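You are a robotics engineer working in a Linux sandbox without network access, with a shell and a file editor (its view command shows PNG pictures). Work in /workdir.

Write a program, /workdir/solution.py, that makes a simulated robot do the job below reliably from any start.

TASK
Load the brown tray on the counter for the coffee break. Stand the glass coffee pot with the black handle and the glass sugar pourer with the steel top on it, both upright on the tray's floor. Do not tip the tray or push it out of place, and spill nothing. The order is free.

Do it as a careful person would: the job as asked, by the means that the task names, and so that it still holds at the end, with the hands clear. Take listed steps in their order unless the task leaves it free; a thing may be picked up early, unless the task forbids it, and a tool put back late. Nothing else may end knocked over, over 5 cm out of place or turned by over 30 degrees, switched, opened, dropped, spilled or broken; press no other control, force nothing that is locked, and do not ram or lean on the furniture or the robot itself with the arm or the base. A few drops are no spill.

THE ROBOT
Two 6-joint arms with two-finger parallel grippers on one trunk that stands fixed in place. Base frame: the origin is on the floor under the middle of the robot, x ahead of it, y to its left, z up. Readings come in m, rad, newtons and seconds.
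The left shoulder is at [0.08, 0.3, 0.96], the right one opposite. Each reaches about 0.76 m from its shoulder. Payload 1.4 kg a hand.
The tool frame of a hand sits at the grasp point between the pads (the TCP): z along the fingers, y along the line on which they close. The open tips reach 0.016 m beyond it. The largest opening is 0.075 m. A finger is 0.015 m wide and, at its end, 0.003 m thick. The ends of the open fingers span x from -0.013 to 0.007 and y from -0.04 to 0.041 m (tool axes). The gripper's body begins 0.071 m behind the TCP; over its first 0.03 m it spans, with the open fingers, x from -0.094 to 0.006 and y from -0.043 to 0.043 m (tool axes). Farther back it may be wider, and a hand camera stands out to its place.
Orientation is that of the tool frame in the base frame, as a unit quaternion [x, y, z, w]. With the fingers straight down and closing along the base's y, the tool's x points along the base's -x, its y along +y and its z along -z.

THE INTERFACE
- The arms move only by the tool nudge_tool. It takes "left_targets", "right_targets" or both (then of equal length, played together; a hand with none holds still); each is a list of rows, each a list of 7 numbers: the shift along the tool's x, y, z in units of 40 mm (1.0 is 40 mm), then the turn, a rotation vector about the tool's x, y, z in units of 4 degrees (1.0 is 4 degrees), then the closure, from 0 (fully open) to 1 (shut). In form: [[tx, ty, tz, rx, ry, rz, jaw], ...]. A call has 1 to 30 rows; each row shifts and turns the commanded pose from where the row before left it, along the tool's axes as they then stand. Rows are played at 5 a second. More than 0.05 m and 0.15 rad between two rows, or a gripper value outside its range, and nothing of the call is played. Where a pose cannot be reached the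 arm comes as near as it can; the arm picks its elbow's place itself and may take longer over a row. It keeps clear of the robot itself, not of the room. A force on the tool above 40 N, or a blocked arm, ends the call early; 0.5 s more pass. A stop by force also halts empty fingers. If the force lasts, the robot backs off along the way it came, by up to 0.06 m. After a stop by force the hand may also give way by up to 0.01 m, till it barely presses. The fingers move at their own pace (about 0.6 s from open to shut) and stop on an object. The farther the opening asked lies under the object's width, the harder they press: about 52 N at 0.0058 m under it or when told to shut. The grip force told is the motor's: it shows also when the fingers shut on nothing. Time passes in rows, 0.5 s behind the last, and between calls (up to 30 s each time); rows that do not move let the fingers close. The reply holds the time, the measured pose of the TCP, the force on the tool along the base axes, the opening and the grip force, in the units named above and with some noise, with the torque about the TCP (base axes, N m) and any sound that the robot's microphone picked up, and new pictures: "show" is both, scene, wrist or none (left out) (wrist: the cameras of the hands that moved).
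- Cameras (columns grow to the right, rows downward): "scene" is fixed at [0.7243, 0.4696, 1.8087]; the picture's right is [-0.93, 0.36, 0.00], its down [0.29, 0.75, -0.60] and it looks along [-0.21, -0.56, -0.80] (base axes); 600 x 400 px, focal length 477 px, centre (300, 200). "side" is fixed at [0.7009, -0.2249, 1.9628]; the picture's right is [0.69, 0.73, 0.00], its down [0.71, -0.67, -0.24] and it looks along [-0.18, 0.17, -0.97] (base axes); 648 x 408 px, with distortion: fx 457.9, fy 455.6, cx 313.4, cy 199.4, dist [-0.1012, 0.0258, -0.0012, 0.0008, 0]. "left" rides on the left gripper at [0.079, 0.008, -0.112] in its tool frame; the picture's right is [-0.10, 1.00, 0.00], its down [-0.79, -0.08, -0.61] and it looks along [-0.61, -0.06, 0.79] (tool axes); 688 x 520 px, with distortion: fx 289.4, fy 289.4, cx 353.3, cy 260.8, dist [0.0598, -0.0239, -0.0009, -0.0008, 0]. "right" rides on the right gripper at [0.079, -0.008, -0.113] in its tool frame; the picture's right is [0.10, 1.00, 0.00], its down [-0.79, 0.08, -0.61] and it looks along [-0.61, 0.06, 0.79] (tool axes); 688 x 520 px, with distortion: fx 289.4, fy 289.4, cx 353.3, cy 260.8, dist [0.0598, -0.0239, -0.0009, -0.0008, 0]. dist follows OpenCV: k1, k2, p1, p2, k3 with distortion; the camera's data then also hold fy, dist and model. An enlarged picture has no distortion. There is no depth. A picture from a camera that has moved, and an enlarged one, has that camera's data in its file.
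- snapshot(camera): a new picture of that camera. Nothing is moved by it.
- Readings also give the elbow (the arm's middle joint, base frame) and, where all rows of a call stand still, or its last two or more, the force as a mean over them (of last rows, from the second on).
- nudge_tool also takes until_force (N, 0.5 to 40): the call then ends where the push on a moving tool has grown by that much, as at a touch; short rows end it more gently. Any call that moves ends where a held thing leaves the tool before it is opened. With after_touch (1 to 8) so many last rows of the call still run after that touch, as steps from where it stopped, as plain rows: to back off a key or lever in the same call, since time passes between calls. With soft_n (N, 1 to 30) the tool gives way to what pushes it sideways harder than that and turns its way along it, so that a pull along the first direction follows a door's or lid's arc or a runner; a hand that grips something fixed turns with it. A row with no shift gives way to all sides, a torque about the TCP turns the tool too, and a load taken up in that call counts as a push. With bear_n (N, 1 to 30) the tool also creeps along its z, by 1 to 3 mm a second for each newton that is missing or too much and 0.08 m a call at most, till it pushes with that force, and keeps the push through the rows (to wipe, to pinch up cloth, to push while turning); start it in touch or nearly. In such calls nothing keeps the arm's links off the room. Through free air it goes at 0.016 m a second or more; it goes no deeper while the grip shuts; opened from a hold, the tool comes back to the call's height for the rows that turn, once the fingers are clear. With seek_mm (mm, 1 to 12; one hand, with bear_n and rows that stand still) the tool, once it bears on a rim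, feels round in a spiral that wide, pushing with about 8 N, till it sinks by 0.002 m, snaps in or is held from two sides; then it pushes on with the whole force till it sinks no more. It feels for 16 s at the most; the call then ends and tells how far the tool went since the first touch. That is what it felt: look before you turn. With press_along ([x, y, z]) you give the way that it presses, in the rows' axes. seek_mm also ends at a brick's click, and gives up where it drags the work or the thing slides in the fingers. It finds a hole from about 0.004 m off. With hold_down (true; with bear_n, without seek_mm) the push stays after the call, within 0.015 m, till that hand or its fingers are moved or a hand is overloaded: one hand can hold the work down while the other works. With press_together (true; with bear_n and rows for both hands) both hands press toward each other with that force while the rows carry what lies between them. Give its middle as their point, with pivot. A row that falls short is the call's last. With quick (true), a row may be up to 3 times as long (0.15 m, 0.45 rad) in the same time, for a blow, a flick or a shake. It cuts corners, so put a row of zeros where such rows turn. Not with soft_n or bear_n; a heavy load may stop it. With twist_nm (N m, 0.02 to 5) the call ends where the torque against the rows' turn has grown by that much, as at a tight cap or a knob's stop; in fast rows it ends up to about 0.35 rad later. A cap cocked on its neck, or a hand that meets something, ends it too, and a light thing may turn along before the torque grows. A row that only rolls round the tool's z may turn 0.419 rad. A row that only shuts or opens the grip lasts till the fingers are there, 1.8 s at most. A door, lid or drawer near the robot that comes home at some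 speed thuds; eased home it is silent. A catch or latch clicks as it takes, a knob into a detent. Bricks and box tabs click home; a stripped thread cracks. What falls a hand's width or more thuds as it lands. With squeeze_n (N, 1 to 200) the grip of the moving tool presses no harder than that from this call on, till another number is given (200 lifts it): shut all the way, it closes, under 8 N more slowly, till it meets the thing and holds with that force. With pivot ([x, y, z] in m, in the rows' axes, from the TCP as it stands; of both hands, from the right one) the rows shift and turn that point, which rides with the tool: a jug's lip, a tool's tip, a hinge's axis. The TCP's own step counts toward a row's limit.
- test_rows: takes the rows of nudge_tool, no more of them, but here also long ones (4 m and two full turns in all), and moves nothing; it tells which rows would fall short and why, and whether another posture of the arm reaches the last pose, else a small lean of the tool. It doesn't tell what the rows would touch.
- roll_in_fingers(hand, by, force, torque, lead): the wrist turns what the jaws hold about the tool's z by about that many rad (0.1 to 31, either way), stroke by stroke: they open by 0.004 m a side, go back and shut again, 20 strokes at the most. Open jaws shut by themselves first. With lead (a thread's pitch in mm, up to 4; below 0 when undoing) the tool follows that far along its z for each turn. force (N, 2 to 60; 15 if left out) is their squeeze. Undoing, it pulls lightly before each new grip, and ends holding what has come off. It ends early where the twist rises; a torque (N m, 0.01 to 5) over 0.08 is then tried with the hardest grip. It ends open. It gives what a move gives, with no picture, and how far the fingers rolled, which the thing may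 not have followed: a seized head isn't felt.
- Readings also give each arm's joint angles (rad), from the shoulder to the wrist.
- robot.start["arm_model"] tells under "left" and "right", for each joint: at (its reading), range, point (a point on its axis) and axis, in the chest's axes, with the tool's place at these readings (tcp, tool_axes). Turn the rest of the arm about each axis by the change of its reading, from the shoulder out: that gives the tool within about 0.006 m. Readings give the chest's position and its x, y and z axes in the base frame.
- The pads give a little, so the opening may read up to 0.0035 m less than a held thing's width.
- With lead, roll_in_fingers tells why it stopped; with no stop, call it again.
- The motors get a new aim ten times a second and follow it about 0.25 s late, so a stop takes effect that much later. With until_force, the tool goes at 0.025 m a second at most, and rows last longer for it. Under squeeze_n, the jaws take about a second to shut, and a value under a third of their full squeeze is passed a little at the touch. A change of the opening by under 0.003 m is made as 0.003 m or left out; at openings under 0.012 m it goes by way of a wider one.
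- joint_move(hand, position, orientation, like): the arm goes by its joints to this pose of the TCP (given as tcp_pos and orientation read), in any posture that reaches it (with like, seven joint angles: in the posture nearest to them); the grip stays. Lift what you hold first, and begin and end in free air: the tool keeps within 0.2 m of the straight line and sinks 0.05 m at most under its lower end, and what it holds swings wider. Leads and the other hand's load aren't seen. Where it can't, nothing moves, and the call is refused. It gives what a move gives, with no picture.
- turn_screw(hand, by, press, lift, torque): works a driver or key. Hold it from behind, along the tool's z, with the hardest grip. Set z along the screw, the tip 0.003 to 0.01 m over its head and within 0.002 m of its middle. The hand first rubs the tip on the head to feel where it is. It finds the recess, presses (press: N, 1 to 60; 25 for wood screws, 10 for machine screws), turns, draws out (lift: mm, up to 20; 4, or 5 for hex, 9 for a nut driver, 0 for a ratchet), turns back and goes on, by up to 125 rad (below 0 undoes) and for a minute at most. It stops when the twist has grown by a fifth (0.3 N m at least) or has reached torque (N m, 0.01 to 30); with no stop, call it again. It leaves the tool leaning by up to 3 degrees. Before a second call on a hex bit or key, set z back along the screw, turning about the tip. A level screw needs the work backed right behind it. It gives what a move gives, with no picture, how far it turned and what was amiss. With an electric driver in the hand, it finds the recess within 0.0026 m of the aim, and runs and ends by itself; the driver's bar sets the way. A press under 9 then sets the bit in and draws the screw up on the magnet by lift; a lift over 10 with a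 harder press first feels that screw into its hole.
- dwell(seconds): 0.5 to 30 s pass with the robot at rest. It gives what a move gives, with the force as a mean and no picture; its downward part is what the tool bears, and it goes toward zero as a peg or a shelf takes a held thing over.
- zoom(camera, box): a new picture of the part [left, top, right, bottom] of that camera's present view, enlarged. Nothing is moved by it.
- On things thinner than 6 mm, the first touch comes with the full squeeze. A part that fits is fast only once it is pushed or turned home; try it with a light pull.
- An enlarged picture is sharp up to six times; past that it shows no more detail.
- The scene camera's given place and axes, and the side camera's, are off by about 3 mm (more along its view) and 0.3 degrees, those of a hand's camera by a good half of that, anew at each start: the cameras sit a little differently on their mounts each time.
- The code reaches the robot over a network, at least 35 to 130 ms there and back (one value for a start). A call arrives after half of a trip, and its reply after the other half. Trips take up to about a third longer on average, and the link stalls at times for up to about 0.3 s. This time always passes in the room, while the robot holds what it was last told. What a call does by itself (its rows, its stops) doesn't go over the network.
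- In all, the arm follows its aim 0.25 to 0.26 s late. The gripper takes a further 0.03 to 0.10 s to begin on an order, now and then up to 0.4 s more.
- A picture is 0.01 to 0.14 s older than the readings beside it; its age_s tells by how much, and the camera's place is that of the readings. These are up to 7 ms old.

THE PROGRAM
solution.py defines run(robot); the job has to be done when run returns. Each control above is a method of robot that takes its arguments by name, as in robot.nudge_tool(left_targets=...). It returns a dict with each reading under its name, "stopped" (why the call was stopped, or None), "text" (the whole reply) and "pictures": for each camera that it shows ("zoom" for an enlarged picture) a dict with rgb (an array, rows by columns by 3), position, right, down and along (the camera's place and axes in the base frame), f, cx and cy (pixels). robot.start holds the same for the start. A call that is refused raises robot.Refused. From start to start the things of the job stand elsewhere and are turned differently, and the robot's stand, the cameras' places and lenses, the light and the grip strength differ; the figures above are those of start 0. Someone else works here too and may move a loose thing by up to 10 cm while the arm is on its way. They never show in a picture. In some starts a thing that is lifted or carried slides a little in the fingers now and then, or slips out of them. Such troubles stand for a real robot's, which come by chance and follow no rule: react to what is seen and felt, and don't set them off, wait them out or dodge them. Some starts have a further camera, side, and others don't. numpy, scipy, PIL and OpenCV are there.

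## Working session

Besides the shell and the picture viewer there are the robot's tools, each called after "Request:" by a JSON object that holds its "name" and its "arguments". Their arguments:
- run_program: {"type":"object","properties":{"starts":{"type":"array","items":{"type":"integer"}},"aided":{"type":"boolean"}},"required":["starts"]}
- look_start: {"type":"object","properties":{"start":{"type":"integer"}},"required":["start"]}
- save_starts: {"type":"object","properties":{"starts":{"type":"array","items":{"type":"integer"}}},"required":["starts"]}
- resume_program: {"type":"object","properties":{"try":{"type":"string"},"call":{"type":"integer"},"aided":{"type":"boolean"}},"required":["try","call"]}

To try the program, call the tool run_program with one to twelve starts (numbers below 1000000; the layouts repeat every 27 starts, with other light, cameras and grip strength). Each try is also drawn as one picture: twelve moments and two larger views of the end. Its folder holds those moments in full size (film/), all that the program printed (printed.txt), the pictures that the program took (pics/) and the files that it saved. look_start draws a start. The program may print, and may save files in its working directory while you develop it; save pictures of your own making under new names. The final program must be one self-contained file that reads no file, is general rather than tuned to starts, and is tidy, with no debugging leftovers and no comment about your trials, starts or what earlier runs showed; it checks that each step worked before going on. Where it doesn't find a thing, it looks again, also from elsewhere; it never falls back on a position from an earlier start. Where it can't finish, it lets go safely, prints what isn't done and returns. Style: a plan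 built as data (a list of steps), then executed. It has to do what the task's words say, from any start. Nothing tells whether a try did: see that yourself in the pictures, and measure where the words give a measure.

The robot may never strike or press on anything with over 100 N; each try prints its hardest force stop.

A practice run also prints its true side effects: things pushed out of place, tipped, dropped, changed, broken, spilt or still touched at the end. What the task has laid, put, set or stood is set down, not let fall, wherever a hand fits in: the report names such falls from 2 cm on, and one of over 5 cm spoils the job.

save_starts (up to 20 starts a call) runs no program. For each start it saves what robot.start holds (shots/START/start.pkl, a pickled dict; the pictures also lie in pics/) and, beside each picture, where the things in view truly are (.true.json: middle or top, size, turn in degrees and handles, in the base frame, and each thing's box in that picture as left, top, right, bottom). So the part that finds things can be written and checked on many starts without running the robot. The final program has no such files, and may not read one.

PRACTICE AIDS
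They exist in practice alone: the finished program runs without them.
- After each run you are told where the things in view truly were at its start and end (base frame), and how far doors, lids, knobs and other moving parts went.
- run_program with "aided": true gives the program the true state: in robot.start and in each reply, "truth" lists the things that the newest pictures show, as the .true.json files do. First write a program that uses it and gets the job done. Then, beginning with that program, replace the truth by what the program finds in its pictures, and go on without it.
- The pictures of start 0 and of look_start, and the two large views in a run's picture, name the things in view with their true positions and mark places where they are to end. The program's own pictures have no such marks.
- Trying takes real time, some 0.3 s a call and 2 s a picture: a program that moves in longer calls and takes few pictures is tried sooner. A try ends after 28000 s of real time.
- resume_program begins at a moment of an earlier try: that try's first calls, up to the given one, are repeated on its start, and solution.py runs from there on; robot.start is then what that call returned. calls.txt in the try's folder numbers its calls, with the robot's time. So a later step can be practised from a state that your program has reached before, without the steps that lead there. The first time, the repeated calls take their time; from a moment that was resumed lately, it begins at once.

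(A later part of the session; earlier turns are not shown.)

```bash
cd /workdir; python3 -c "
import pickle,json,os
for i in range(40):
    s=pickle.load(open(f'shots/{i}/start.pkl','rb'))
    t=json.load(open(f'shots/{i}/pics/000_scene.true.json'))['things']
    print(i,list(s['pictures']),s['pictures']['scene']['position'],s['pictures']['scene']['f'],s['pictures']['scene']['rgb'].shape,s['left_tcp_pos'],s['chest position'])
    for o in t:
        print('    ',o['name'],o['centre'],o.get('size'),o.get('yaw'),o.get('foot_top_z'),o.get('handles'),o.get('box'))
"
```

```text
0 ['scene', 'right', 'left', 'side'] [0.7243 0.4696 1.8087] 476.9 (400, 600, 3) [0.3985, 0.3, 0.8849] [-0.0001, -0.0, 0.96]
     glass carafe [0.652, 0.14, 0.982] [0.177, 0.117, 0.143] 180.0 [0.91, 1.053] [[0.576, 0.14, 0.99]] [224, 286, 317, 374]
     fruit tray [0.683, -0.11, 0.925] [0.22, 0.2, 0.03] 106.0 [0.91, 0.94] None [158, 181, 288, 301]
     sugar pourer [0.647, -0.36, 0.977] [0.068, 0.068, 0.135] 160.0 [0.91, 1.045] None [190, 112, 223, 167]
     dishwasher cancel key [0.524, -0.086, 0.826] None None None [[0.522, -0.086, 0.826]] None
1 ['scene', 'right', 'left', 'side'] [ 0.5288 -0.5274  1.7725] 459.7 (400, 600, 3) [0.3971, 0.3012, 0.8854] [0.0003, 0.0001, 0.9601]
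     glass carafe [0.602, 0.19, 0.982] [0.177, 0.117, 0.143] 180.0 [0.91, 1.053] [[0.526, 0.19, 0.99]] [266, 103, 341, 178]
     fruit tray [0.622, -0.036, 0.925] [0.22, 0.2, 0.03] -20.0 [0.91, 0.94] None [260, 188, 382, 294]
     sugar pourer [0.717, -0.29, 0.977] [0.068, 0.068, 0.135] -114.0 [0.91, 1.045] None [373, 317, 420, 374]
     dishwasher start key [0.474, -0.106, 0.826] None None None [[0.472, -0.106, 0.826]] [257, 283, 260, 305]
     dishwasher cancel key [0.474, -0.036, 0.826] None None None [[0.472, -0.036, 0.826]] [256, 255, 259, 276]
2 ['scene', 'right', 'left', 'side'] [0.4013 0.5221 1.7292] 524.7 (400, 600, 3) [0.3986, 0.3016, 0.8859] [0.0001, -0.0, 0.96]
     glass carafe [0.602, 0.14, 0.982] [0.177, 0.117, 0.143] 180.0 [0.91, 1.053] [[0.526, 0.14, 0.99]] [188, 281, 298, 386]
     fruit tray [0.61, -0.072, 0.925] [0.22, 0.2, 0.03] -173.0 [0.91, 0.94] None [211, 208, 341, 310]
     sugar pourer [0.662, -0.303, 0.977] [0.068, 0.068, 0.135] -25.0 [0.91, 1.045] None [273, 125, 303, 187]
     dishwasher start key [0.474, -0.156, 0.826] None None None [[0.472, -0.156, 0.826]] [351, 257, 357, 278]
     dishwasher cancel key [0.474, -0.086, 0.826] None None None [[0.472, -0.086, 0.826]] [344, 283, 350, 306]
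3 ['scene', 'right', 'left', 'side'] [0.6733 0.5747 1.6839] 516.4 (400, 600, 3) [0.3975, 0.2991, 0.8845] [-0.0001, -0.0001, 0.96]
     glass carafe [0.602, 0.19, 0.982] [0.177, 0.117, 0.143] 180.0 [0.91, 1.053] [[0.526, 0.19, 0.99]] [216, 282, 329, 393]
     fruit tray [0.64, -0.03, 0.925] [0.22, 0.2, 0.03] -90.0 [0.91, 0.94] None [164, 194, 293, 316]
     sugar pourer [0.689, -0.225, 0.977] [0.068, 0.068, 0.135] -28.0 [0.91, 1.045] None [161, 134, 202, 200]
     dishwasher start key [0.474, -0.106, 0.826] None None None [[0.472, -0.106, 0.826]] None
     dishwasher cancel key [0.474, -0.036, 0.826] None None None [[0.472, -0.036, 0.826]] None
4 ['scene', 'right', 'left', 'side'] [0.5251 0.5048 1.7744] 478.3 (400, 600, 3) [0.3986, 0.2998, 0.8845] [0.0001, -0.0, 0.96]
     glass carafe [0.602, 0.14, 0.982] [0.177, 0.117, 0.143] 180.0 [0.91, 1.053] [[0.526, 0.14, 0.99]] [197, 297, 299, 390]
     fruit tray [0.649, -0.212, 0.925] [0.22, 0.2, 0.03] 0.0 [0.91, 0.94] None [184, 174, 285, 249]
     sugar pourer [0.666, -0.397, 0.977] [0.068, 0.068, 0.135] -177.0 [0.91, 1.045] None [220, 114, 249, 168]
     dishwasher start key [0.474, -0.156, 0.826] None None None [[0.472, -0.156, 0.826]] None
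     dishwasher cancel key [0.474, -0.086, 0.826] None None None [[0.472, -0.086, 0.826]] [313, 268, 315, 288]
5 ['scene', 'right', 'left', 'side'] [0.481  0.6338 1.6157] 541.6 (400, 600, 3) [0.399, 0.3003, 0.8948] [-0.0001, 0.0, 0.96]
     glass carafe [0.602, 0.14, 0.982] [0.177, 0.117, 0.143] 180.0 [0.91, 1.053] [[0.526, 0.14, 0.99]] [183, 286, 305, 400]
     fruit tray [0.616, -0.094, 0.925] [0.22, 0.2, 0.03] -7.0 [0.91, 0.94] None [184, 219, 325, 317]
     sugar pourer [0.564, -0.356, 0.977] [0.068, 0.068, 0.135] -140.0 [0.91, 1.045] None [283, 136, 313, 198]
     dishwasher start key [0.474, -0.156, 0.826] None None None [[0.472, -0.156, 0.826]] [333, 272, 335, 294]
     dishwasher cancel key [0.474, -0.086, 0.826] None None None [[0.472, -0.086, 0.826]] [332, 297, 334, 320]
6 ['scene', 'right', 'left', 'side'] [ 0.541  -0.5862  1.7803] 427.0 (400, 600, 3) [0.3933, 0.2985, 0.891] [0.0001, 0.0001, 0.9599]
     glass carafe [0.602, 0.19, 0.982] [0.177, 0.117, 0.143] 180.0 [0.91, 1.053] [[0.526, 0.19, 0.99]] [307, 99, 377, 167]
     fruit tray [0.662, -0.014, 0.925] [0.22, 0.2, 0.03] -89.0 [0.91, 0.94] None [322, 172, 412, 258]
     sugar pourer [0.614, -0.352, 0.977] [0.068, 0.068, 0.135] -18.0 [0.91, 1.045] None [326, 323, 365, 376]
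     dishwasher start key [0.474, -0.106, 0.826] None None None [[0.472, -0.106, 0.826]] None
     dishwasher cancel key [0.474, -0.036, 0.826] None None None [[0.472, -0.036, 0.826]] None
7 ['scene', 'right', 'left', 'side'] [0.3008 0.5207 1.6911] 417.0 (400, 600, 3) [0.3985, 0.2977, 0.885] [0.0002, -0.0, 0.9602]
     glass carafe [0.602, 0.24, 0.982] [0.177, 0.117, 0.143] 180.0 [0.91, 1.053] [[0.526, 0.24, 0.99]] [173, 223, 258, 308]
     fruit tray [0.624, 0.041, 0.925] [0.22, 0.2, 0.03] 176.0 [0.91, 0.94] None [198, 161, 325, 265]
     sugar pourer [0.584, -0.148, 0.977] [0.068, 0.068, 0.135] -95.0 [0.91, 1.045] None [300, 120, 327, 174]
     dishwasher start key [0.474, -0.056, 0.826] None None None [[0.472, -0.056, 0.826]] [333, 217, 341, 234]
     dishwasher cancel key [0.474, 0.014, 0.826] None None None [[0.472, 0.014, 0.826]] [322, 239, 330, 256]
     spoon [0.726, -0.518, 0.751] [0.145, 0.024, 0.005] -80.0 [0.748, 0.754] None None
8 ['scene', 'right', 'left', 'side'] [0.5444 0.6855 1.5757] 517.2 (400, 600, 3) [0.3937, 0.3001, 0.8896] [-0.0, -0.0002, 0.96]
     glass carafe [0.602, 0.24, 0.982] [0.177, 0.117, 0.143] 180.0 [0.91, 1.053] [[0.526, 0.24, 0.99]] [179, 296, 304, 400]
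     fruit tray [0.638, -0.02, 0.925] [0.22, 0.2, 0.03] -171.0 [0.91, 0.94] None [171, 214, 301, 312]
     sugar pourer [0.605, -0.234, 0.977] [0.068, 0.068, 0.135] 123.0 [0.91, 1.045] None [239, 141, 270, 206]
     dishwasher start key [0.474, -0.056, 0.826] None None None [[0.472, -0.056, 0.826]] [318, 270, 321, 292]
     dishwasher cancel key [0.474, 0.014, 0.826] None None None [[0.472, 0.014, 0.826]] [320, 296, 323, 319]
     spoon [0.726, -0.518, 0.751] [0.145, 0.024, 0.005] -80.0 [0.748, 0.754] None None
9 ['scene', 'right', 'left', 'side'] [0.6095 0.5414 1.7282] 461.6 (400, 600, 3) [0.3963, 0.3005, 0.8847] [0.0001, -0.0, 0.9602]
     glass carafe [0.602, 0.24, 0.982] [0.177, 0.117, 0.143] 180.0 [0.91, 1.053] [[0.526, 0.24, 0.99]] [207, 287, 312, 383]
     fruit tray [0.638, 0.003, 0.925] [0.22, 0.2, 0.03] 179.0 [0.91, 0.94] None [168, 187, 287, 292]
     sugar pourer [0.626, -0.193, 0.977] [0.068, 0.068, 0.135] -99.0 [0.91, 1.045] None [199, 122, 234, 181]
     dishwasher start key [0.474, -0.056, 0.826] None None None [[0.472, -0.056, 0.826]] None
     dishwasher cancel key [0.474, 0.014, 0.826] None None None [[0.472, 0.014, 0.826]] None
     spoon [0.726, -0.518, 0.751] [0.145, 0.024, 0.005] -80.0 [0.748, 0.754] None None
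10 ['scene', 'right', 'left', 'side'] [ 0.6057 -0.5389  1.7572] 480.6 (400, 600, 3) [0.3969, 0.3022, 0.8852] [0.0002, -0.0001, 0.9601]
     glass carafe [0.602, 0.19, 0.982] [0.177, 0.117, 0.143] 180.0 [0.91, 1.053] [[0.526, 0.19, 0.99]] [351, 113, 437, 193]
     fruit tray [0.611, -0.092, 0.925] [0.22, 0.2, 0.03] 4.0 [0.91, 0.94] None [302, 222, 431, 341]
     sugar pourer [0.567, -0.274, 0.977] [0.068, 0.068, 0.135] -53.0 [0.91, 1.045] None [303, 324, 343, 387]
     dishwasher cancel key [0.474, -0.036, 0.826] None None None [[0.472, -0.036, 0.826]] None
11 ['scene', 'right', 'left', 'side'] [0.1919 0.3526 1.757 ] 549.5 (400, 600, 3) [0.3978, 0.301, 0.8858] [0.0001, 0.0001, 0.9599]
     glass carafe [0.602, 0.19, 0.982] [0.177, 0.117, 0.143] 180.0 [0.91, 1.053] [[0.526, 0.19, 0.99]] [139, 242, 234, 355]
     fruit tray [0.633, -0.01, 0.925] [0.22, 0.2, 0.03] -179.0 [0.91, 0.94] None [195, 174, 354, 314]
     sugar pourer [0.632, -0.193, 0.977] [0.068, 0.068, 0.135] -173.0 [0.91, 1.045] None [325, 135, 361, 202]
     dishwasher start key [0.474, -0.106, 0.826] None None None [[0.472, -0.106, 0.826]] [361, 278, 378, 297]
     dishwasher cancel key [0.474, -0.036, 0.826] None None None [[0.472, -0.036, 0.826]] [336, 301, 354, 321]
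12 ['scene', 'right', 'left', 'side'] [0.8637 0.5369 1.651 ] 470.2 (400, 600, 3) [0.3981, 0.3002, 0.8849] [-0.0, 0.0002, 0.96]
     glass carafe [0.602, 0.24, 0.982] [0.177, 0.117, 0.143] 180.0 [0.91, 1.053] [[0.526, 0.24, 0.99]] [266, 278, 361, 389]
     fruit tray [0.627, 0.006, 0.925] [0.22, 0.2, 0.03] 5.0 [0.91, 0.94] None [154, 203, 307, 332]
     sugar pourer [0.606, -0.224, 0.977] [0.068, 0.068, 0.135] -76.0 [0.91, 1.045] None [162, 144, 201, 205]
     dishwasher start key [0.474, -0.056, 0.826] None None None [[0.472, -0.056, 0.826]] None
     dishwasher cancel key [0.474, 0.014, 0.826] None None None [[0.472, 0.014, 0.826]] None
     spoon [0.726, -0.518, 0.751] [0.145, 0.024, 0.005] -80.0 [0.748, 0.754] None None
13 ['scene', 'right', 'left', 'side'] [0.5091 0.5711 1.6973] 472.8 (400, 600, 3) [0.3965, 0.2998, 0.885] [-0.0001, 0.0, 0.9599]
     glass carafe [0.602, 0.19, 0.982] [0.177, 0.117, 0.143] 180.0 [0.91, 1.053] [[0.526, 0.19, 0.99]] [195, 301, 304, 400]
     fruit tray [0.626, -0.051, 0.925] [0.22, 0.2, 0.03] -169.0 [0.91, 0.94] None [197, 214, 312, 309]
     sugar pourer [0.567, -0.355, 0.977] [0.068, 0.068, 0.135] 3.0 [0.91, 1.045] None [273, 123, 300, 178]
     dishwasher start key [0.474, -0.106, 0.826] None None None [[0.472, -0.106, 0.826]] [322, 258, 324, 278]
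     dishwasher cancel key [0.474, -0.036, 0.826] None None None [[0.472, -0.036, 0.826]] [322, 283, 324, 304]
14 ['scene', 'right', 'left', 'side'] [0.6535 0.4595 1.7621] 423.1 (400, 600, 3) [0.3969, 0.3, 0.885] [-0.0, -0.0001, 0.9599]
     glass carafe [0.602, 0.24, 0.982] [0.177, 0.117, 0.143] 180.0 [0.91, 1.053] [[0.526, 0.24, 0.99]] [227, 283, 318, 364]
     fruit tray [0.603, 0.021, 0.925] [0.22, 0.2, 0.03] 94.0 [0.91, 0.94] None [176, 177, 300, 298]
     sugar pourer [0.584, -0.167, 0.977] [0.068, 0.068, 0.135] -85.0 [0.91, 1.045] None [197, 128, 233, 182]
     dishwasher start key [0.474, -0.056, 0.826] None None None [[0.472, -0.056, 0.826]] None
     dishwasher cancel key [0.474, 0.014, 0.826] None None None [[0.472, 0.014, 0.826]] None
     spoon [0.726, -0.518, 0.751] [0.145, 0.024, 0.005] -80.0 [0.748, 0.754] None [135, 115, 145, 123]
15 ['scene', 'right', 'left', 'side'] [0.2281 0.6412 2.0376] 549.5 (400, 600, 3) [0.3941, 0.3013, 0.8907] [-0.0, 0.0001, 0.96]
     glass carafe [0.652, 0.19, 0.982] [0.177, 0.117, 0.143] 180.0 [0.91, 1.053] [[0.576, 0.19, 0.99]] [185, 252, 261, 326]
     fruit tray [0.67, -0.069, 0.925] [0.22, 0.2, 0.03] 93.0 [0.91, 0.94] None [221, 177, 329, 271]
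     sugar pourer [0.615, -0.258, 0.977] [0.068, 0.068, 0.135] 104.0 [0.91, 1.045] None [316, 143, 341, 193]
     dishwasher start key [0.524, -0.106, 0.826] None None None [[0.522, -0.106, 0.826]] [329, 247, 337, 263]
     dishwasher cancel key [0.524, -0.036, 0.826] None None None [[0.522, -0.036, 0.826]] [317, 267, 326, 284]
16 ['scene', 'right', 'left', 'side'] [0.5875 0.5593 1.7079] 441.7 (400, 600, 3) [0.3936, 0.2999, 0.8923] [-0.0, 0.0001, 0.96]
     glass carafe [0.602, 0.19, 0.982] [0.177, 0.117, 0.143] 180.0 [0.91, 1.053] [[0.526, 0.19, 0.99]] [209, 295, 310, 390]
     fruit tray [0.637, -0.015, 0.925] [0.22, 0.2, 0.03] 179.0 [0.91, 0.94] None [182, 223, 293, 317]
     sugar pourer [0.572, -0.378, 0.977] [0.068, 0.068, 0.135] 9.0 [0.91, 1.045] None [239, 116, 265, 168]
     dishwasher start key [0.474, -0.106, 0.826] None None None [[0.472, -0.106, 0.826]] None
     dishwasher cancel key [0.474, -0.036, 0.826] None None None [[0.472, -0.036, 0.826]] None
17 ['scene', 'right', 'left', 'side'] [0.4494 0.9286 1.8266] 549.5 (400, 600, 3) [0.3967, 0.2992, 0.8843] [-0.0, -0.0, 0.96]
     glass carafe [0.602, 0.19, 0.982] [0.177, 0.117, 0.143] 180.0 [0.91, 1.053] [[0.526, 0.19, 0.99]] [218, 277, 303, 364]
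     fruit tray [0.659, -0.019, 0.925] [0.22, 0.2, 0.03] -86.0 [0.91, 0.94] None [202, 233, 296, 308]
     sugar pourer [0.641, -0.334, 0.977] [0.068, 0.068, 0.135] 62.0 [0.91, 1.045] None [266, 154, 290, 204]
     dishwasher start key [0.474, -0.106, 0.826] None None None [[0.472, -0.106, 0.826]] None
     dishwasher cancel key [0.474, -0.036, 0.826] None None None [[0.472, -0.036, 0.826]] None
18 ['scene', 'right', 'left', 'side'] [0.4836 0.6918 1.5456] 549.5 (400, 600, 3) [0.3991, 0.3027, 0.8856] [-0.0001, 0.0001, 0.9598]
     glass carafe [0.602, 0.19, 0.982] [0.177, 0.117, 0.143] 180.0 [0.91, 1.053] [[0.526, 0.19, 0.99]] [171, 299, 303, 400]
     fruit tray [0.625, -0.069, 0.925] [0.22, 0.2, 0.03] 93.0 [0.91, 0.94] None [182, 232, 308, 325]
     sugar pourer [0.577, -0.375, 0.977] [0.068, 0.068, 0.135] -80.0 [0.91, 1.045] None [278, 139, 308, 203]
     dishwasher start key [0.474, -0.106, 0.826] None None None [[0.472, -0.106, 0.826]] [334, 296, 336, 318]
     dishwasher cancel key [0.474, -0.036, 0.826] None None None [[0.472, -0.036, 0.826]] None
19 ['scene', 'right', 'left', 'side'] [0.2628 0.8588 1.8576] 549.5 (400, 600, 3) [0.3983, 0.2994, 0.8852] [-0.0002, 0.0001, 0.96]
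     glass carafe [0.602, 0.24, 0.982] [0.177, 0.117, 0.143] 180.0 [0.91, 1.053] [[0.526, 0.24, 0.99]] [195, 228, 269, 312]
     fruit tray [0.633, -0.004, 0.925] [0.22, 0.2, 0.03] -67.0 [0.91, 0.94] None [226, 173, 314, 248]
     sugar pourer [0.607, -0.203, 0.977] [0.068, 0.068, 0.135] 168.0 [0.91, 1.045] None [292, 120, 318, 173]
     dishwasher start key [0.474, -0.056, 0.826] None None None [[0.472, -0.056, 0.826]] None
     dishwasher cancel key [0.474, 0.014, 0.826] None None None [[0.472, 0.014, 0.826]] None
     spoon [0.726, -0.518, 0.751] [0.145, 0.024, 0.005] -80.0 [0.748, 0.754] None None
20 ['scene', 'right', 'left', 'side'] [ 0.6308 -0.5002  1.7541] 467.1 (400, 600, 3) [0.394, 0.2974, 0.8881] [0.0001, -0.0002, 0.9599]
     glass carafe [0.602, 0.19, 0.982] [0.177, 0.117, 0.143] 180.0 [0.91, 1.053] [[0.526, 0.19, 0.99]] [306, 108, 387, 186]
     fruit tray [0.64, -0.03, 0.925] [0.22, 0.2, 0.03] -90.0 [0.91, 0.94] None [290, 194, 403, 309]
     sugar pourer [0.691, -0.257, 0.977] [0.068, 0.068, 0.135] -179.0 [0.91, 1.045] None [341, 329, 386, 388]
     dishwasher start key [0.474, -0.106, 0.826] None None None [[0.472, -0.106, 0.826]] None
     dishwasher cancel key [0.474, -0.036, 0.826] None None None [[0.472, -0.036, 0.826]] None
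21 ['scene', 'right', 'left', 'side'] [0.3812 0.4622 1.7758] 493.8 (400, 600, 3) [0.3986, 0.2987, 0.8861] [-0.0001, -0.0001, 0.9601]
     glass carafe [0.602, 0.14, 0.982] [0.177, 0.117, 0.143] 180.0 [0.91, 1.053] [[0.526, 0.14, 0.99]] [180, 283, 282, 376]
     fruit tray [0.616, -0.071, 0.925] [0.22, 0.2, 0.03] -172.0 [0.91, 0.94] None [202, 206, 326, 306]
     sugar pourer [0.599, -0.361, 0.977] [0.068, 0.068, 0.135] -63.0 [0.91, 1.045] None [300, 118, 328, 174]
     dishwasher start key [0.474, -0.156, 0.826] None None None [[0.472, -0.156, 0.826]] [337, 254, 344, 273]
     dishwasher cancel key [0.474, -0.086, 0.826] None None None [[0.472, -0.086, 0.826]] [329, 279, 336, 300]
22 ['scene', 'right', 'left', 'side'] [0.2321 0.4312 1.7461] 377.3 (400, 600, 3) [0.3986, 0.3008, 0.8855] [0.0002, 0.0001, 0.9599]
     glass carafe [0.602, 0.19, 0.982] [0.177, 0.117, 0.143] 180.0 [0.91, 1.053] [[0.526, 0.19, 0.99]] [203, 212, 272, 286]
     fruit tray [0.618, -0.022, 0.925] [0.22, 0.2, 0.03] -166.0 [0.91, 0.94] None [241, 166, 346, 253]
     sugar pourer [0.6, -0.345, 0.977] [0.068, 0.068, 0.135] -49.0 [0.91, 1.045] None [354, 108, 381, 154]
     dishwasher start key [0.474, -0.106, 0.826] None None None [[0.472, -0.106, 0.826]] [347, 227, 357, 241]
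     dishwasher cancel key [0.474, -0.036, 0.826] None None None [[0.472, -0.036, 0.826]] [333, 244, 343, 258]
23 ['scene', 'right', 'left', 'side'] [0.3842 0.6083 1.6465] 549.5 (400, 600, 3) [0.3976, 0.298, 0.8853] [-0.0001, -0.0, 0.9601]
     glass carafe [0.602, 0.14, 0.982] [0.177, 0.117, 0.143] 180.0 [0.91, 1.053] [[0.526, 0.14, 0.99]] [179, 302, 298, 400]
     fruit tray [0.651, -0.059, 0.925] [0.22, 0.2, 0.03] 176.0 [0.91, 0.94] None [173, 240, 325, 351]
     sugar pourer [0.619, -0.408, 0.977] [0.068, 0.068, 0.135] -143.0 [0.91, 1.045] None [300, 139, 329, 201]
     dishwasher start key [0.474, -0.156, 0.826] None None None [[0.472, -0.156, 0.826]] [352, 297, 358, 319]
     dishwasher cancel key [0.474, -0.086, 0.826] None None None [[0.472, -0.086, 0.826]] [346, 323, 352, 347]
24 ['scene', 'right', 'left', 'side'] [0.2734 0.4497 1.755 ] 353.6 (400, 600, 3) [0.3985, 0.2999, 0.8849] [0.0001, -0.0, 0.9599]
     glass carafe [0.602, 0.14, 0.982] [0.177, 0.117, 0.143] 180.0 [0.91, 1.053] [[0.526, 0.14, 0.99]] [208, 211, 276, 276]
     fruit tray [0.636, -0.054, 0.925] [0.22, 0.2, 0.03] -11.0 [0.91, 0.94] None [223, 162, 324, 247]
     sugar pourer [0.654, -0.382, 0.977] [0.068, 0.068, 0.135] -1.0 [0.91, 1.045] None [310, 100, 330, 141]
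     dishwasher start key [0.474, -0.156, 0.826] None None None [[0.472, -0.156, 0.826]] None
     dishwasher cancel key [0.474, -0.086, 0.826] None None None [[0.472, -0.086, 0.826]] None
25 ['scene', 'right', 'left', 'side'] [0.2766 0.5184 1.6901] 362.9 (400, 600, 3) [0.3985, 0.3012, 0.8853] [0.0001, -0.0001, 0.96]
     glass carafe [0.602, 0.14, 0.982] [0.177, 0.117, 0.143] 180.0 [0.91, 1.053] [[0.526, 0.14, 0.99]] [223, 202, 293, 272]
     fruit tray [0.643, -0.07, 0.925] [0.22, 0.2, 0.03] -76.0 [0.91, 0.94] None [248, 159, 334, 235]
     sugar pourer [0.729, -0.294, 0.977] [0.068, 0.068, 0.135] -7.0 [0.91, 1.045] None [293, 106, 314, 150]
     dishwasher start key [0.474, -0.156, 0.826] None None None [[0.472, -0.156, 0.826]] None
     dishwasher cancel key [0.474, -0.086, 0.826] None None None [[0.472, -0.086, 0.826]] [340, 228, 348, 242]
26 ['scene', 'right', 'left', 'side'] [0.5048 0.5108 1.7497] 489.6 (400, 600, 3) [0.3986, 0.2988, 0.8865] [0.0001, -0.0, 0.9601]
     glass carafe [0.602, 0.19, 0.982] [0.177, 0.117, 0.143] 180.0 [0.91, 1.053] [[0.526, 0.19, 0.99]] [195, 292, 305, 390]
     fruit tray [0.632, -0.039, 0.925] [0.22, 0.2, 0.03] 6.0 [0.91, 0.94] None [190, 198, 307, 293]
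     sugar pourer [0.691, -0.26, 0.977] [0.068, 0.068, 0.135] -40.0 [0.91, 1.045] None [216, 118, 250, 177]
     dishwasher start key [0.474, -0.106, 0.826] None None None [[0.472, -0.106, 0.826]] None
     dishwasher cancel key [0.474, -0.036, 0.826] None None None [[0.472, -0.036, 0.826]] [325, 262, 327, 283]
27 ['scene', 'right', 'left', 'side'] [0.5487 0.5624 1.7411] 522.7 (400, 600, 3) [0.3983, 0.3001, 0.8852] [0.0001, 0.0001, 0.9599]
     glass carafe [0.652, 0.14, 0.982] [0.177, 0.117, 0.143] 180.0 [0.91, 1.053] [[0.576, 0.14, 0.99]] [196, 293, 306, 397]
     fruit tray [0.683, -0.11, 0.925] [0.22, 0.2, 0.03] 106.0 [0.91, 0.94] None [198, 199, 313, 300]
     sugar pourer [0.647, -0.36, 0.977] [0.068, 0.068, 0.135] 160.0 [0.91, 1.045] None [267, 122, 295, 180]
     dishwasher start key [0.524, -0.156, 0.826] None None None [[0.522, -0.156, 0.826]] [329, 254, 331, 274]
     dishwasher cancel key [0.524, -0.086, 0.826] None None None [[0.522, -0.086, 0.826]] [328, 279, 330, 301]
28 ['scene', 'right', 'left', 'side'] [0.1554 0.9625 1.657 ] 549.5 (400, 600, 3) [0.3969, 0.2977, 0.8846] [-0.0, -0.0, 0.9599]
     glass carafe [0.602, 0.19, 0.982] [0.177, 0.117, 0.143] 180.0 [0.91, 1.053] [[0.526, 0.19, 0.99]] [212, 208, 292, 294]
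     fruit tray [0.622, -0.036, 0.925] [0.22, 0.2, 0.03] -20.0 [0.91, 0.94] None [240, 183, 352, 247]
     sugar pourer [0.717, -0.29, 0.977] [0.068, 0.068, 0.135] -114.0 [0.91, 1.045] None [287, 125, 311, 176]
     dishwasher start key [0.474, -0.106, 0.826] None None None [[0.472, -0.106, 0.826]] None
     dishwasher cancel key [0.474, -0.036, 0.826] None None None [[0.472, -0.036, 0.826]] [344, 259, 352, 275]
29 ['scene', 'right', 'left', 'side'] [ 0.4495 -0.5433  1.7579] 483.2 (400, 600, 3) [0.3984, 0.3018, 0.8859] [0.0, 0.0001, 0.9601]
     glass carafe [0.602, 0.14, 0.982] [0.177, 0.117, 0.143] 180.0 [0.91, 1.053] [[0.526, 0.14, 0.99]] [261, 106, 341, 186]
     fruit tray [0.61, -0.072, 0.925] [0.22, 0.2, 0.03] -173.0 [0.91, 0.94] None [260, 190, 399, 309]
     sugar pourer [0.662, -0.303, 0.977] [0.068, 0.068, 0.135] -25.0 [0.91, 1.045] None [368, 313, 417, 376]
     dishwasher start key [0.474, -0.156, 0.826] None None None [[0.472, -0.156, 0.826]] None
     dishwasher cancel key [0.474, -0.086, 0.826] None None None [[0.472, -0.086, 0.826]] [261, 276, 266, 298]
30 ['scene', 'right', 'left', 'side'] [0.5152 0.5594 1.7076] 517.2 (400, 600, 3) [0.3971, 0.2976, 0.8862] [-0.0001, 0.0001, 0.96]
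     glass carafe [0.602, 0.19, 0.982] [0.177, 0.117, 0.143] 180.0 [0.91, 1.053] [[0.526, 0.19, 0.99]] [180, 293, 299, 400]
     fruit tray [0.64, -0.03, 0.925] [0.22, 0.2, 0.03] -90.0 [0.91, 0.94] None [168, 205, 285, 308]
     sugar pourer [0.689, -0.225, 0.977] [0.068, 0.068, 0.135] -28.0 [0.91, 1.045] None [196, 131, 233, 196]
     dishwasher start key [0.474, -0.106, 0.826] None None None [[0.472, -0.106, 0.826]] [316, 242, 318, 263]
     dishwasher cancel key [0.474, -0.036, 0.826] None None None [[0.472, -0.036, 0.826]] [317, 269, 319, 292]
31 ['scene', 'right', 'left', 'side'] [0.4978 0.6647 1.6047] 541.0 (400, 600, 3) [0.3993, 0.3027, 0.8853] [-0.0001, 0.0001, 0.9599]
     glass carafe [0.602, 0.14, 0.982] [0.177, 0.117, 0.143] 180.0 [0.91, 1.053] [[0.526, 0.14, 0.99]] [186, 287, 308, 400]
     fruit tray [0.649, -0.212, 0.925] [0.22, 0.2, 0.03] 0.0 [0.91, 0.94] None [183, 195, 302, 267]
     sugar pourer [0.666, -0.397, 0.977] [0.068, 0.068, 0.135] -177.0 [0.91, 1.045] None [234, 132, 264, 192]
     dishwasher start key [0.474, -0.156, 0.826] None None None [[0.472, -0.156, 0.826]] [330, 275, 332, 296]
     dishwasher cancel key [0.474, -0.086, 0.826] None None None [[0.472, -0.086, 0.826]] [330, 299, 332, 322]
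32 ['scene', 'right', 'left', 'side'] [0.4923 0.6035 1.6599] 529.0 (400, 600, 3) [0.3981, 0.3029, 0.8896] [-0.0002, 0.0, 0.96]
     glass carafe [0.602, 0.14, 0.982] [0.177, 0.117, 0.143] 180.0 [0.91, 1.053] [[0.526, 0.14, 0.99]] [186, 291, 304, 400]
     fruit tray [0.616, -0.094, 0.925] [0.22, 0.2, 0.03] -7.0 [0.91, 0.94] None [184, 215, 320, 314]
     sugar pourer [0.564, -0.356, 0.977] [0.068, 0.068, 0.135] -140.0 [0.91, 1.045] None [278, 131, 307, 193]
     dishwasher start key [0.474, -0.156, 0.826] None None None [[0.472, -0.156, 0.826]] [328, 265, 330, 286]
     dishwasher cancel key [0.474, -0.086, 0.826] None None None [[0.472, -0.086, 0.826]] [327, 290, 330, 313]
33 ['scene', 'right', 'left', 'side'] [0.29   0.7032 2.0214] 549.5 (400, 600, 3) [0.3932, 0.3006, 0.8914] [0.0, 0.0001, 0.96]
     glass carafe [0.602, 0.19, 0.982] [0.177, 0.117, 0.143] 180.0 [0.91, 1.053] [[0.526, 0.19, 0.99]] [204, 275, 284, 352]
     fruit tray [0.662, -0.014, 0.925] [0.22, 0.2, 0.03] -89.0 [0.91, 0.94] None [201, 207, 308, 302]
     sugar pourer [0.614, -0.352, 0.977] [0.068, 0.068, 0.135] -18.0 [0.91, 1.045] None [306, 129, 330, 176]
     dishwasher start key [0.474, -0.106, 0.826] None None None [[0.472, -0.106, 0.826]] [335, 259, 341, 275]
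     dishwasher cancel key [0.474, -0.036, 0.826] None None None [[0.472, -0.036, 0.826]] [327, 280, 334, 297]
34 ['scene', 'right', 'left', 'side'] [0.3455 0.6273 1.5993] 417.0 (400, 600, 3) [0.3977, 0.2966, 0.8846] [0.0, 0.0, 0.9598]
     glass carafe [0.602, 0.24, 0.982] [0.177, 0.117, 0.143] 180.0 [0.91, 1.053] [[0.526, 0.24, 0.99]] [185, 222, 274, 315]
     fruit tray [0.624, 0.041, 0.925] [0.22, 0.2, 0.03] 176.0 [0.91, 0.94] None [201, 173, 328, 263]
     sugar pourer [0.584, -0.148, 0.977] [0.068, 0.068, 0.135] -95.0 [0.91, 1.045] None [296, 125, 323, 181]
     dishwasher start key [0.474, -0.056, 0.826] None None None [[0.472, -0.056, 0.826]] [337, 222, 343, 239]
     dishwasher cancel key [0.474, 0.014, 0.826] None None None [[0.472, 0.014, 0.826]] None
     spoon [0.726, -0.518, 0.751] [0.145, 0.024, 0.005] -80.0 [0.748, 0.754] None None
35 ['scene', 'right', 'left', 'side'] [ 0.2334 -0.0227  1.8604] 549.5 (400, 600, 3) [0.394, 0.2975, 0.8907] [0.0001, 0.0001, 0.9601]
     glass carafe [0.602, 0.24, 0.982] [0.177, 0.117, 0.143] 180.0 [0.91, 1.053] [[0.526, 0.24, 0.99]] [140, 109, 218, 223]
     fruit tray [0.638, -0.02, 0.925] [0.22, 0.2, 0.03] -171.0 [0.91, 0.94] None [269, 122, 383, 239]
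     sugar pourer [0.605, -0.234, 0.977] [0.068, 0.068, 0.135] 123.0 [0.91, 1.045] None [418, 171, 470, 229]
     dishwasher start key [0.474, -0.056, 0.826] None None None [[0.472, -0.056, 0.826]] [319, 276, 343, 282]
     dishwasher cancel key [0.474, 0.014, 0.826] None None None [[0.472, 0.014, 0.826]] [283, 272, 306, 278]
     spoon [0.726, -0.518, 0.751] [0.145, 0.024, 0.005] -80.0 [0.748, 0.754] None [531, 192, 586, 204]
36 ['scene', 'right', 'left', 'side'] [0.343  0.621  1.6099] 549.5 (400, 600, 3) [0.3967, 0.2973, 0.8852] [0.0002, -0.0, 0.96]
     glass carafe [0.602, 0.24, 0.982] [0.177, 0.117, 0.143] 180.0 [0.91, 1.053] [[0.526, 0.24, 0.99]] [156, 298, 275, 400]
     fruit tray [0.638, 0.003, 0.925] [0.22, 0.2, 0.03] 179.0 [0.91, 0.94] None [184, 219, 346, 339]
     sugar pourer [0.626, -0.193, 0.977] [0.068, 0.068, 0.135] -99.0 [0.91, 1.045] None [296, 155, 330, 223]
     dishwasher start key [0.474, -0.056, 0.826] None None None [[0.472, -0.056, 0.826]] [360, 301, 368, 324]
     dishwasher cancel key [0.474, 0.014, 0.826] None None None [[0.472, 0.014, 0.826]] None
37 ['scene', 'right', 'left', 'side'] [0.8008 0.5307 1.6854] 477.7 (400, 600, 3) [0.3962, 0.2991, 0.8844] [-0.0, -0.0001, 0.9597]
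     glass carafe [0.602, 0.19, 0.982] [0.177, 0.117, 0.143] 180.0 [0.91, 1.053] [[0.526, 0.19, 0.99]] [234, 284, 330, 387]
     fruit tray [0.611, -0.092, 0.925] [0.22, 0.2, 0.03] 4.0 [0.91, 0.94] None [140, 185, 281, 302]
     sugar pourer [0.567, -0.274, 0.977] [0.068, 0.068, 0.135] -53.0 [0.91, 1.045] None [172, 134, 209, 192]
     dishwasher start key [0.474, -0.106, 0.826] None None None [[0.472, -0.106, 0.826]] None
     dishwasher cancel key [0.474, -0.036, 0.826] None None None [[0.472, -0.036, 0.826]] None
38 ['scene', 'right', 'left', 'side'] [ 0.5893 -0.4837  1.7671] 539.2 (400, 600, 3) [0.3977, 0.2996, 0.8857] [0.0001, -0.0001, 0.9601]
     glass carafe [0.602, 0.19, 0.982] [0.177, 0.117, 0.143] 180.0 [0.91, 1.053] [[0.526, 0.19, 0.99]] [315, 112, 410, 201]
     fruit tray [0.633, -0.01, 0.925] [0.22, 0.2, 0.03] -179.0 [0.91, 0.94] None [297, 206, 431, 327]
     sugar pourer [0.632, -0.193, 0.977] [0.068, 0.068, 0.135] -173.0 [0.91, 1.045] None [334, 321, 382, 389]
     dishwasher start key [0.474, -0.106, 0.826] None None None [[0.472, -0.106, 0.826]] [267, 310, 273, 334]
     dishwasher cancel key [0.474, -0.036, 0.826] None None None [[0.472, -0.036, 0.826]] [274, 277, 280, 299]
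39 ['scene', 'right', 'left', 'side'] [0.3754 0.6132 1.6316] 549.5 (400, 600, 3) [0.3982, 0.2991, 0.8851] [-0.0002, -0.0001, 0.96]
     glass carafe [0.602, 0.24, 0.982] [0.177, 0.117, 0.143] 180.0 [0.91, 1.053] [[0.526, 0.24, 0.99]] [155, 303, 281, 400]
     fruit tray [0.627, 0.006, 0.925] [0.22, 0.2, 0.03] 5.0 [0.91, 0.94] None [184, 220, 338, 334]
     sugar pourer [0.606, -0.224, 0.977] [0.068, 0.068, 0.135] -76.0 [0.91, 1.045] None [298, 141, 331, 209]
     dishwasher start key [0.474, -0.056, 0.826] None None None [[0.472, -0.056, 0.826]] [353, 292, 360, 315]
     dishwasher cancel key [0.474, 0.014, 0.826] None None None [[0.472, 0.014, 0.826]] [344, 320, 352, 344]
     spoon [0.726, -0.518, 0.751] [0.145, 0.024, 0.005] -80.0 [0.748, 0.754] None None
```

```bash
cd /workdir; mkdir -p dev view; cat > dev/mont.py <<'E'
import sys, cv2, numpy as np
def mont(ims, cols, out, size=None):
    if size is None:
        size=(max(i.shape[1] for i in ims), max(i.shape[0] for i in ims))
        ims=[cv2.copyMakeBorder(i,0,size[1]-i.shape[0],0,size[0]-i.shape[1],cv2.BORDER_CONSTANT) for i in ims]
    else:
        ims=[cv2.resize(i,size,interpolation=cv2.INTER_AREA if i.shape[1]>size[0] else cv2.INTER_CUBIC) for i in ims]
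    while len(ims)%cols: ims.append(np.zeros_like(ims[0]))
    cv2.imwrite(out,np.vstack([np.hstack(ims[r:r+cols]) for r in range(0,len(ims),cols)]))
if __name__=='__main__':
    out=sys.argv[1]; cols=int(sys.argv[2]); w=int(sys.argv[3])
    ims=[cv2.imread(f) for f in sys.argv[4:]]
    if w: ims=[cv2.resize(i,(w,int(w*i.shape[0]/i.shape[1])),interpolation=cv2.INTER_AREA if i.shape[1]>w else cv2.INTER_CUBIC) for i in ims]
    mont(ims,cols,out)
E
python3 dev/mont.py view/a.png 3 0 shots/{1,2,5,10,15,19,24,28,35}/pics/000_scene.png
python3 dev/mont.py view/b.png 3 0 shots/{1,2,5,10,15,19,24,28,35}/pics/000_side.png
```

```text
(no output)
```

View /workdir/view/a.png

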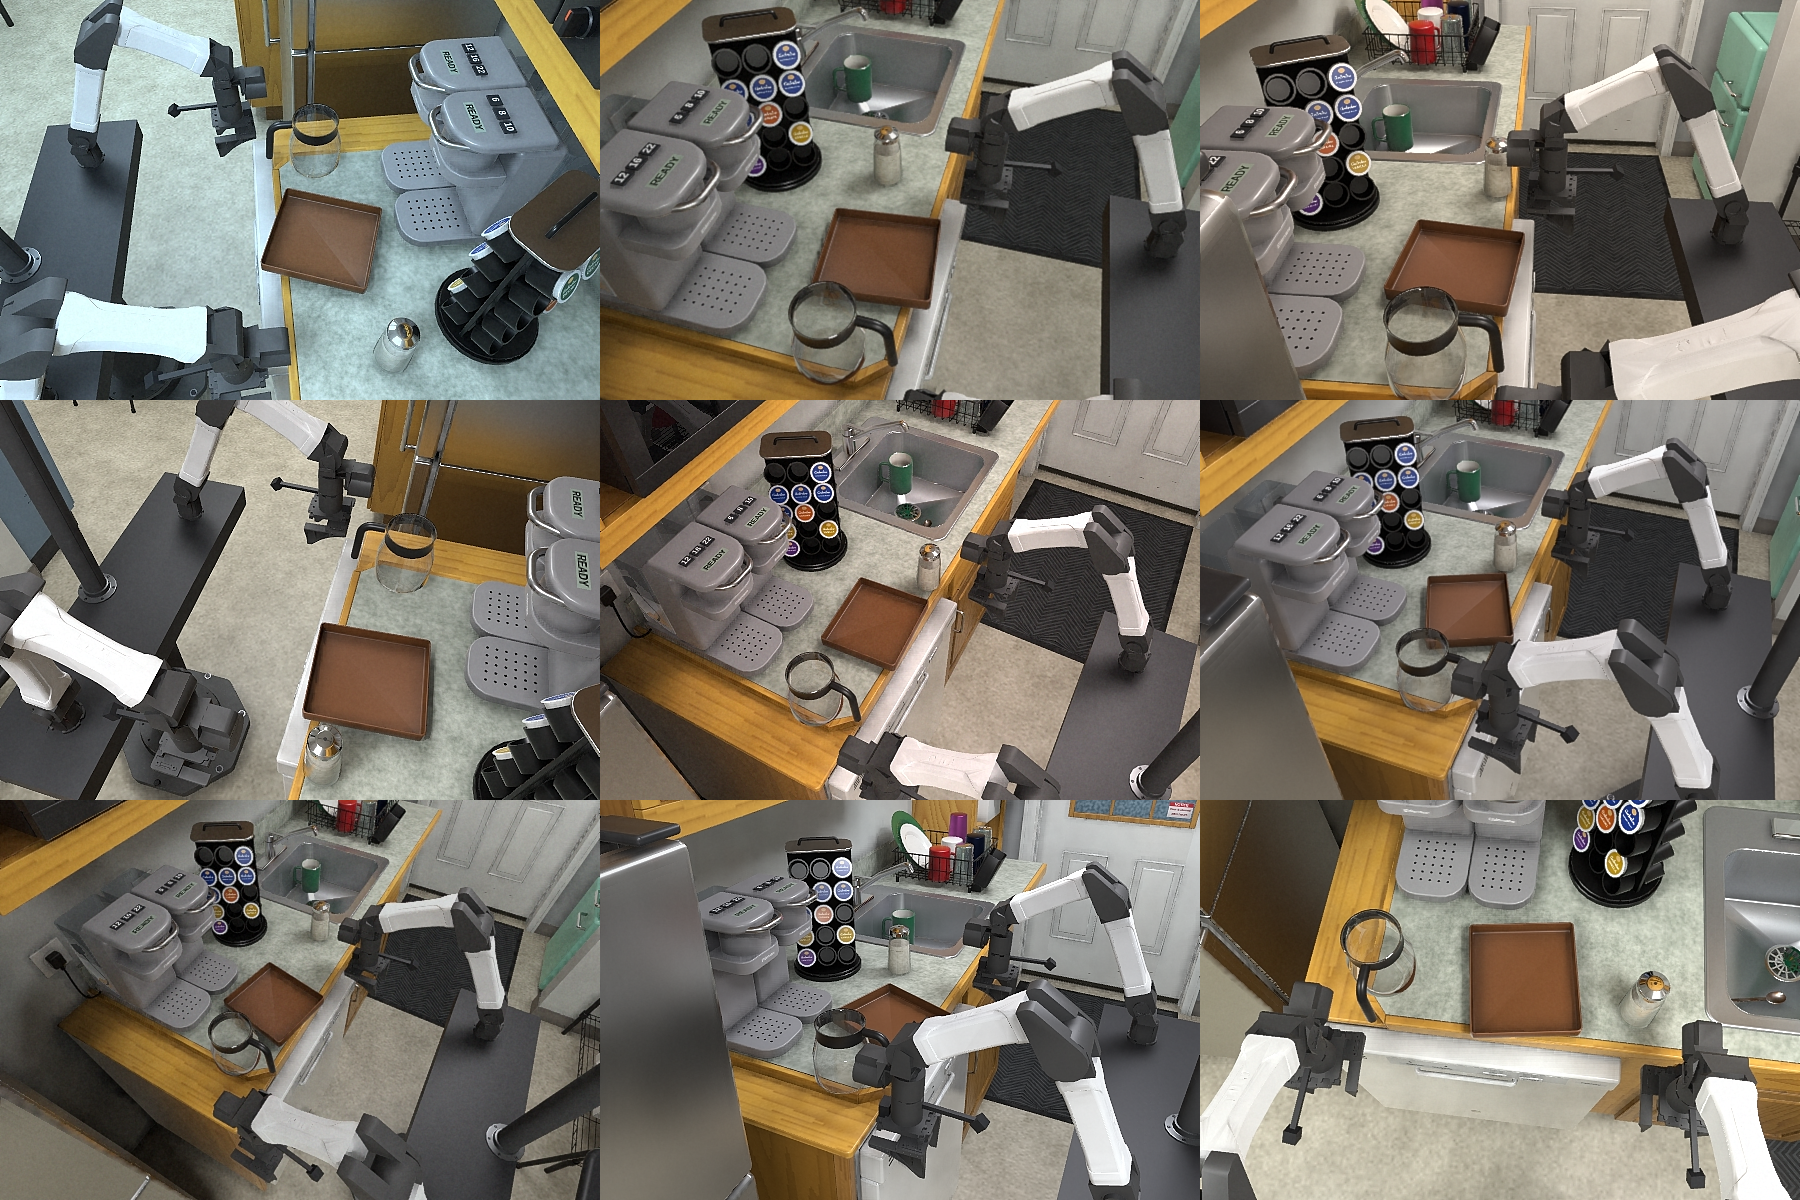

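View /workdir/view/b.png

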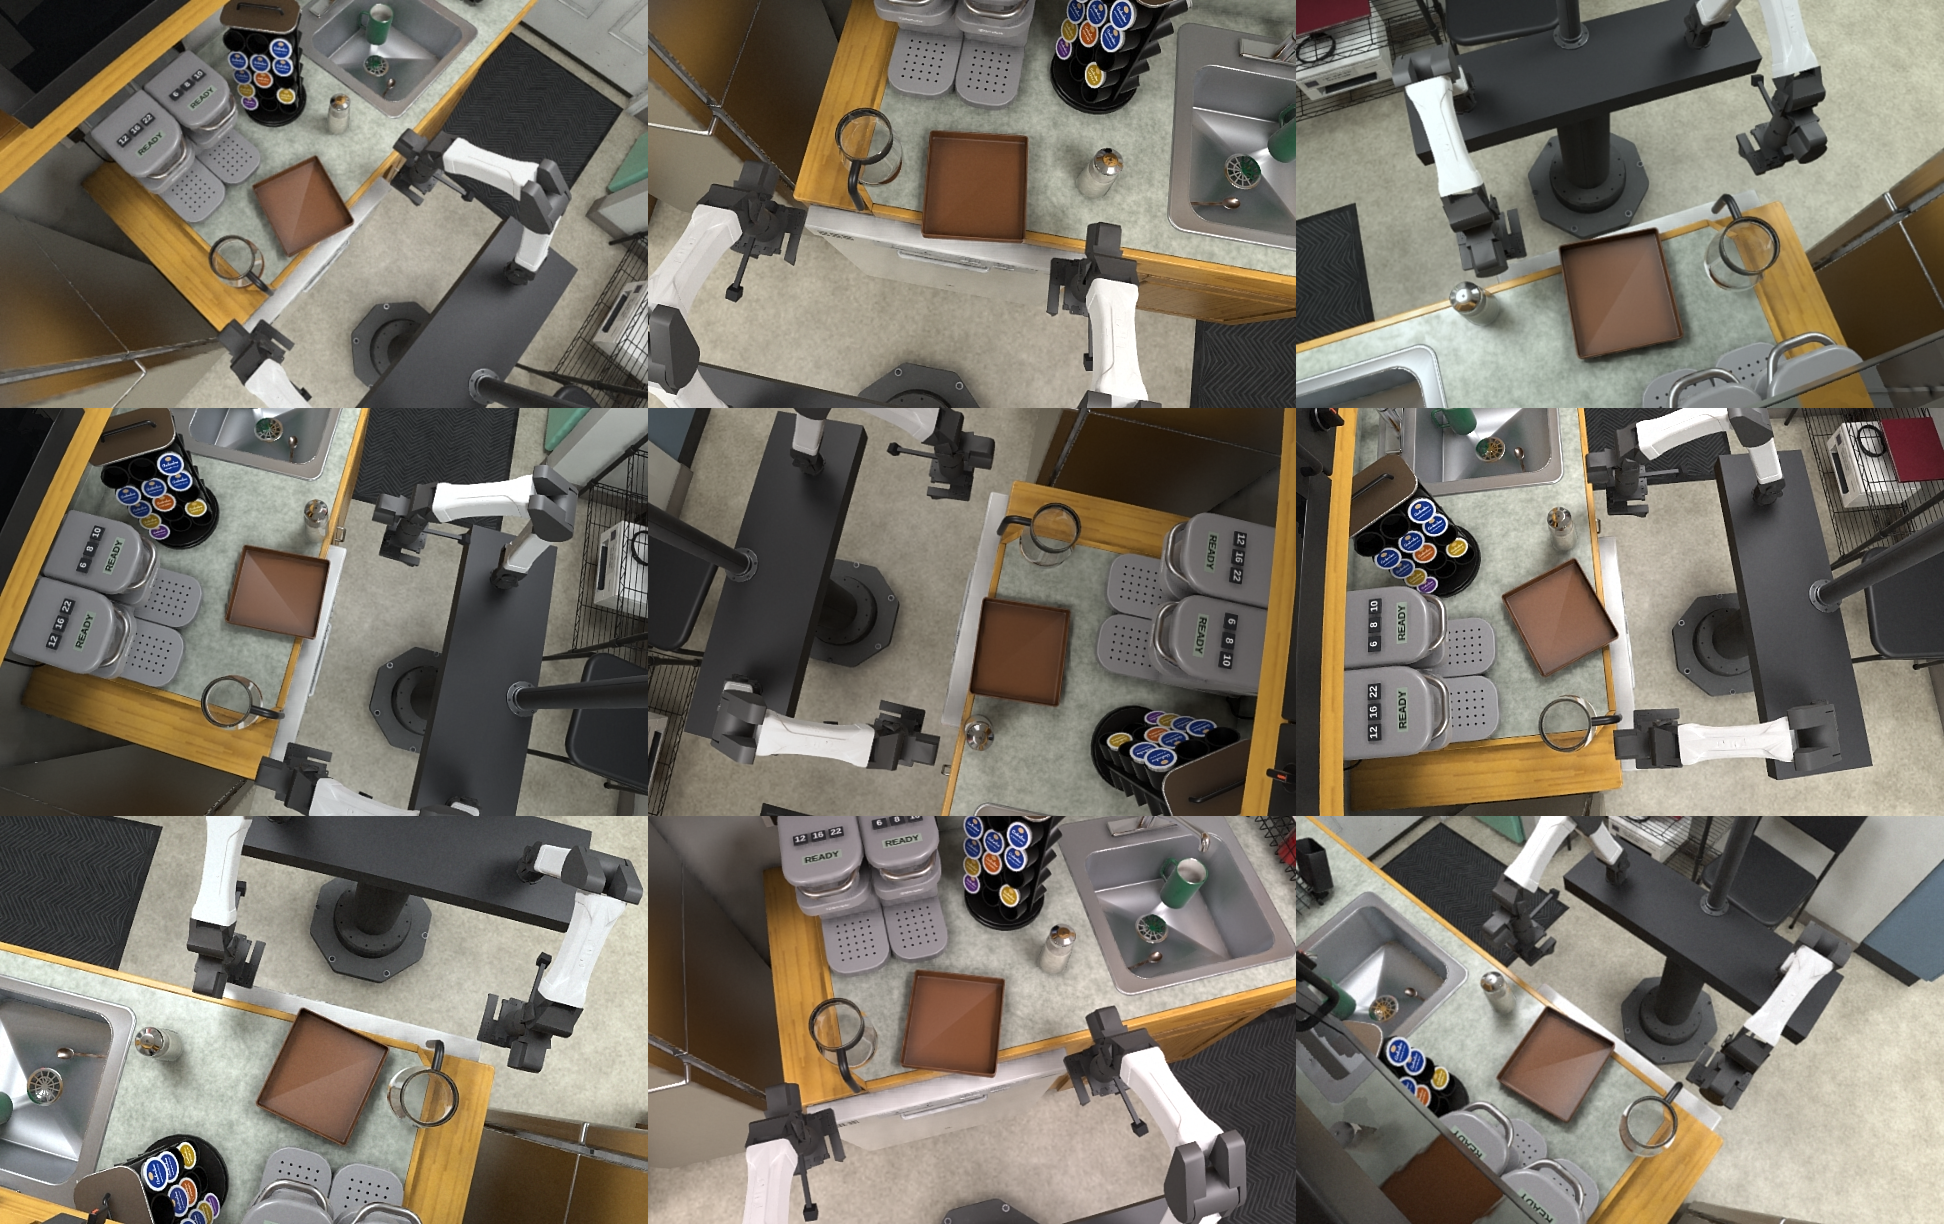

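```bash
cd /workdir; cat > solution.py <<'E'
import numpy as np
def run(robot):
    print(robot.start['truth'])
    for cam in ('scene','side'):
        p=robot.start['pictures'][cam]
        for o in robot.start['truth']:
            if o['name'] in ('glass carafe','sugar pourer','fruit tray'):
                d=np.array(o['centre'])-p['position']
                z=d@p['along']; u=p['cx']+p['f']*(d@p['right'])/z; v=p['cy']+p['f']*(d@p['down'])/z
                r=p['f']*max(o['size'])*0.7/z
                h,w=p['rgb'].shape[:2]
                box=[int(max(0,u-r)),int(max(0,v-r)),int(min(w,u+r)),int(min(h,v+r))]
                z=robot.zoom(camera=cam,box=box)
                q=z['pictures']['zoom']
                print(cam,o['name'],box,z['time'],{k:(v if k!='rgb' else v.shape) for k,v in q.items()})
    print(z['text'])
    print(z.keys())
E
```

```text
(no output)
```

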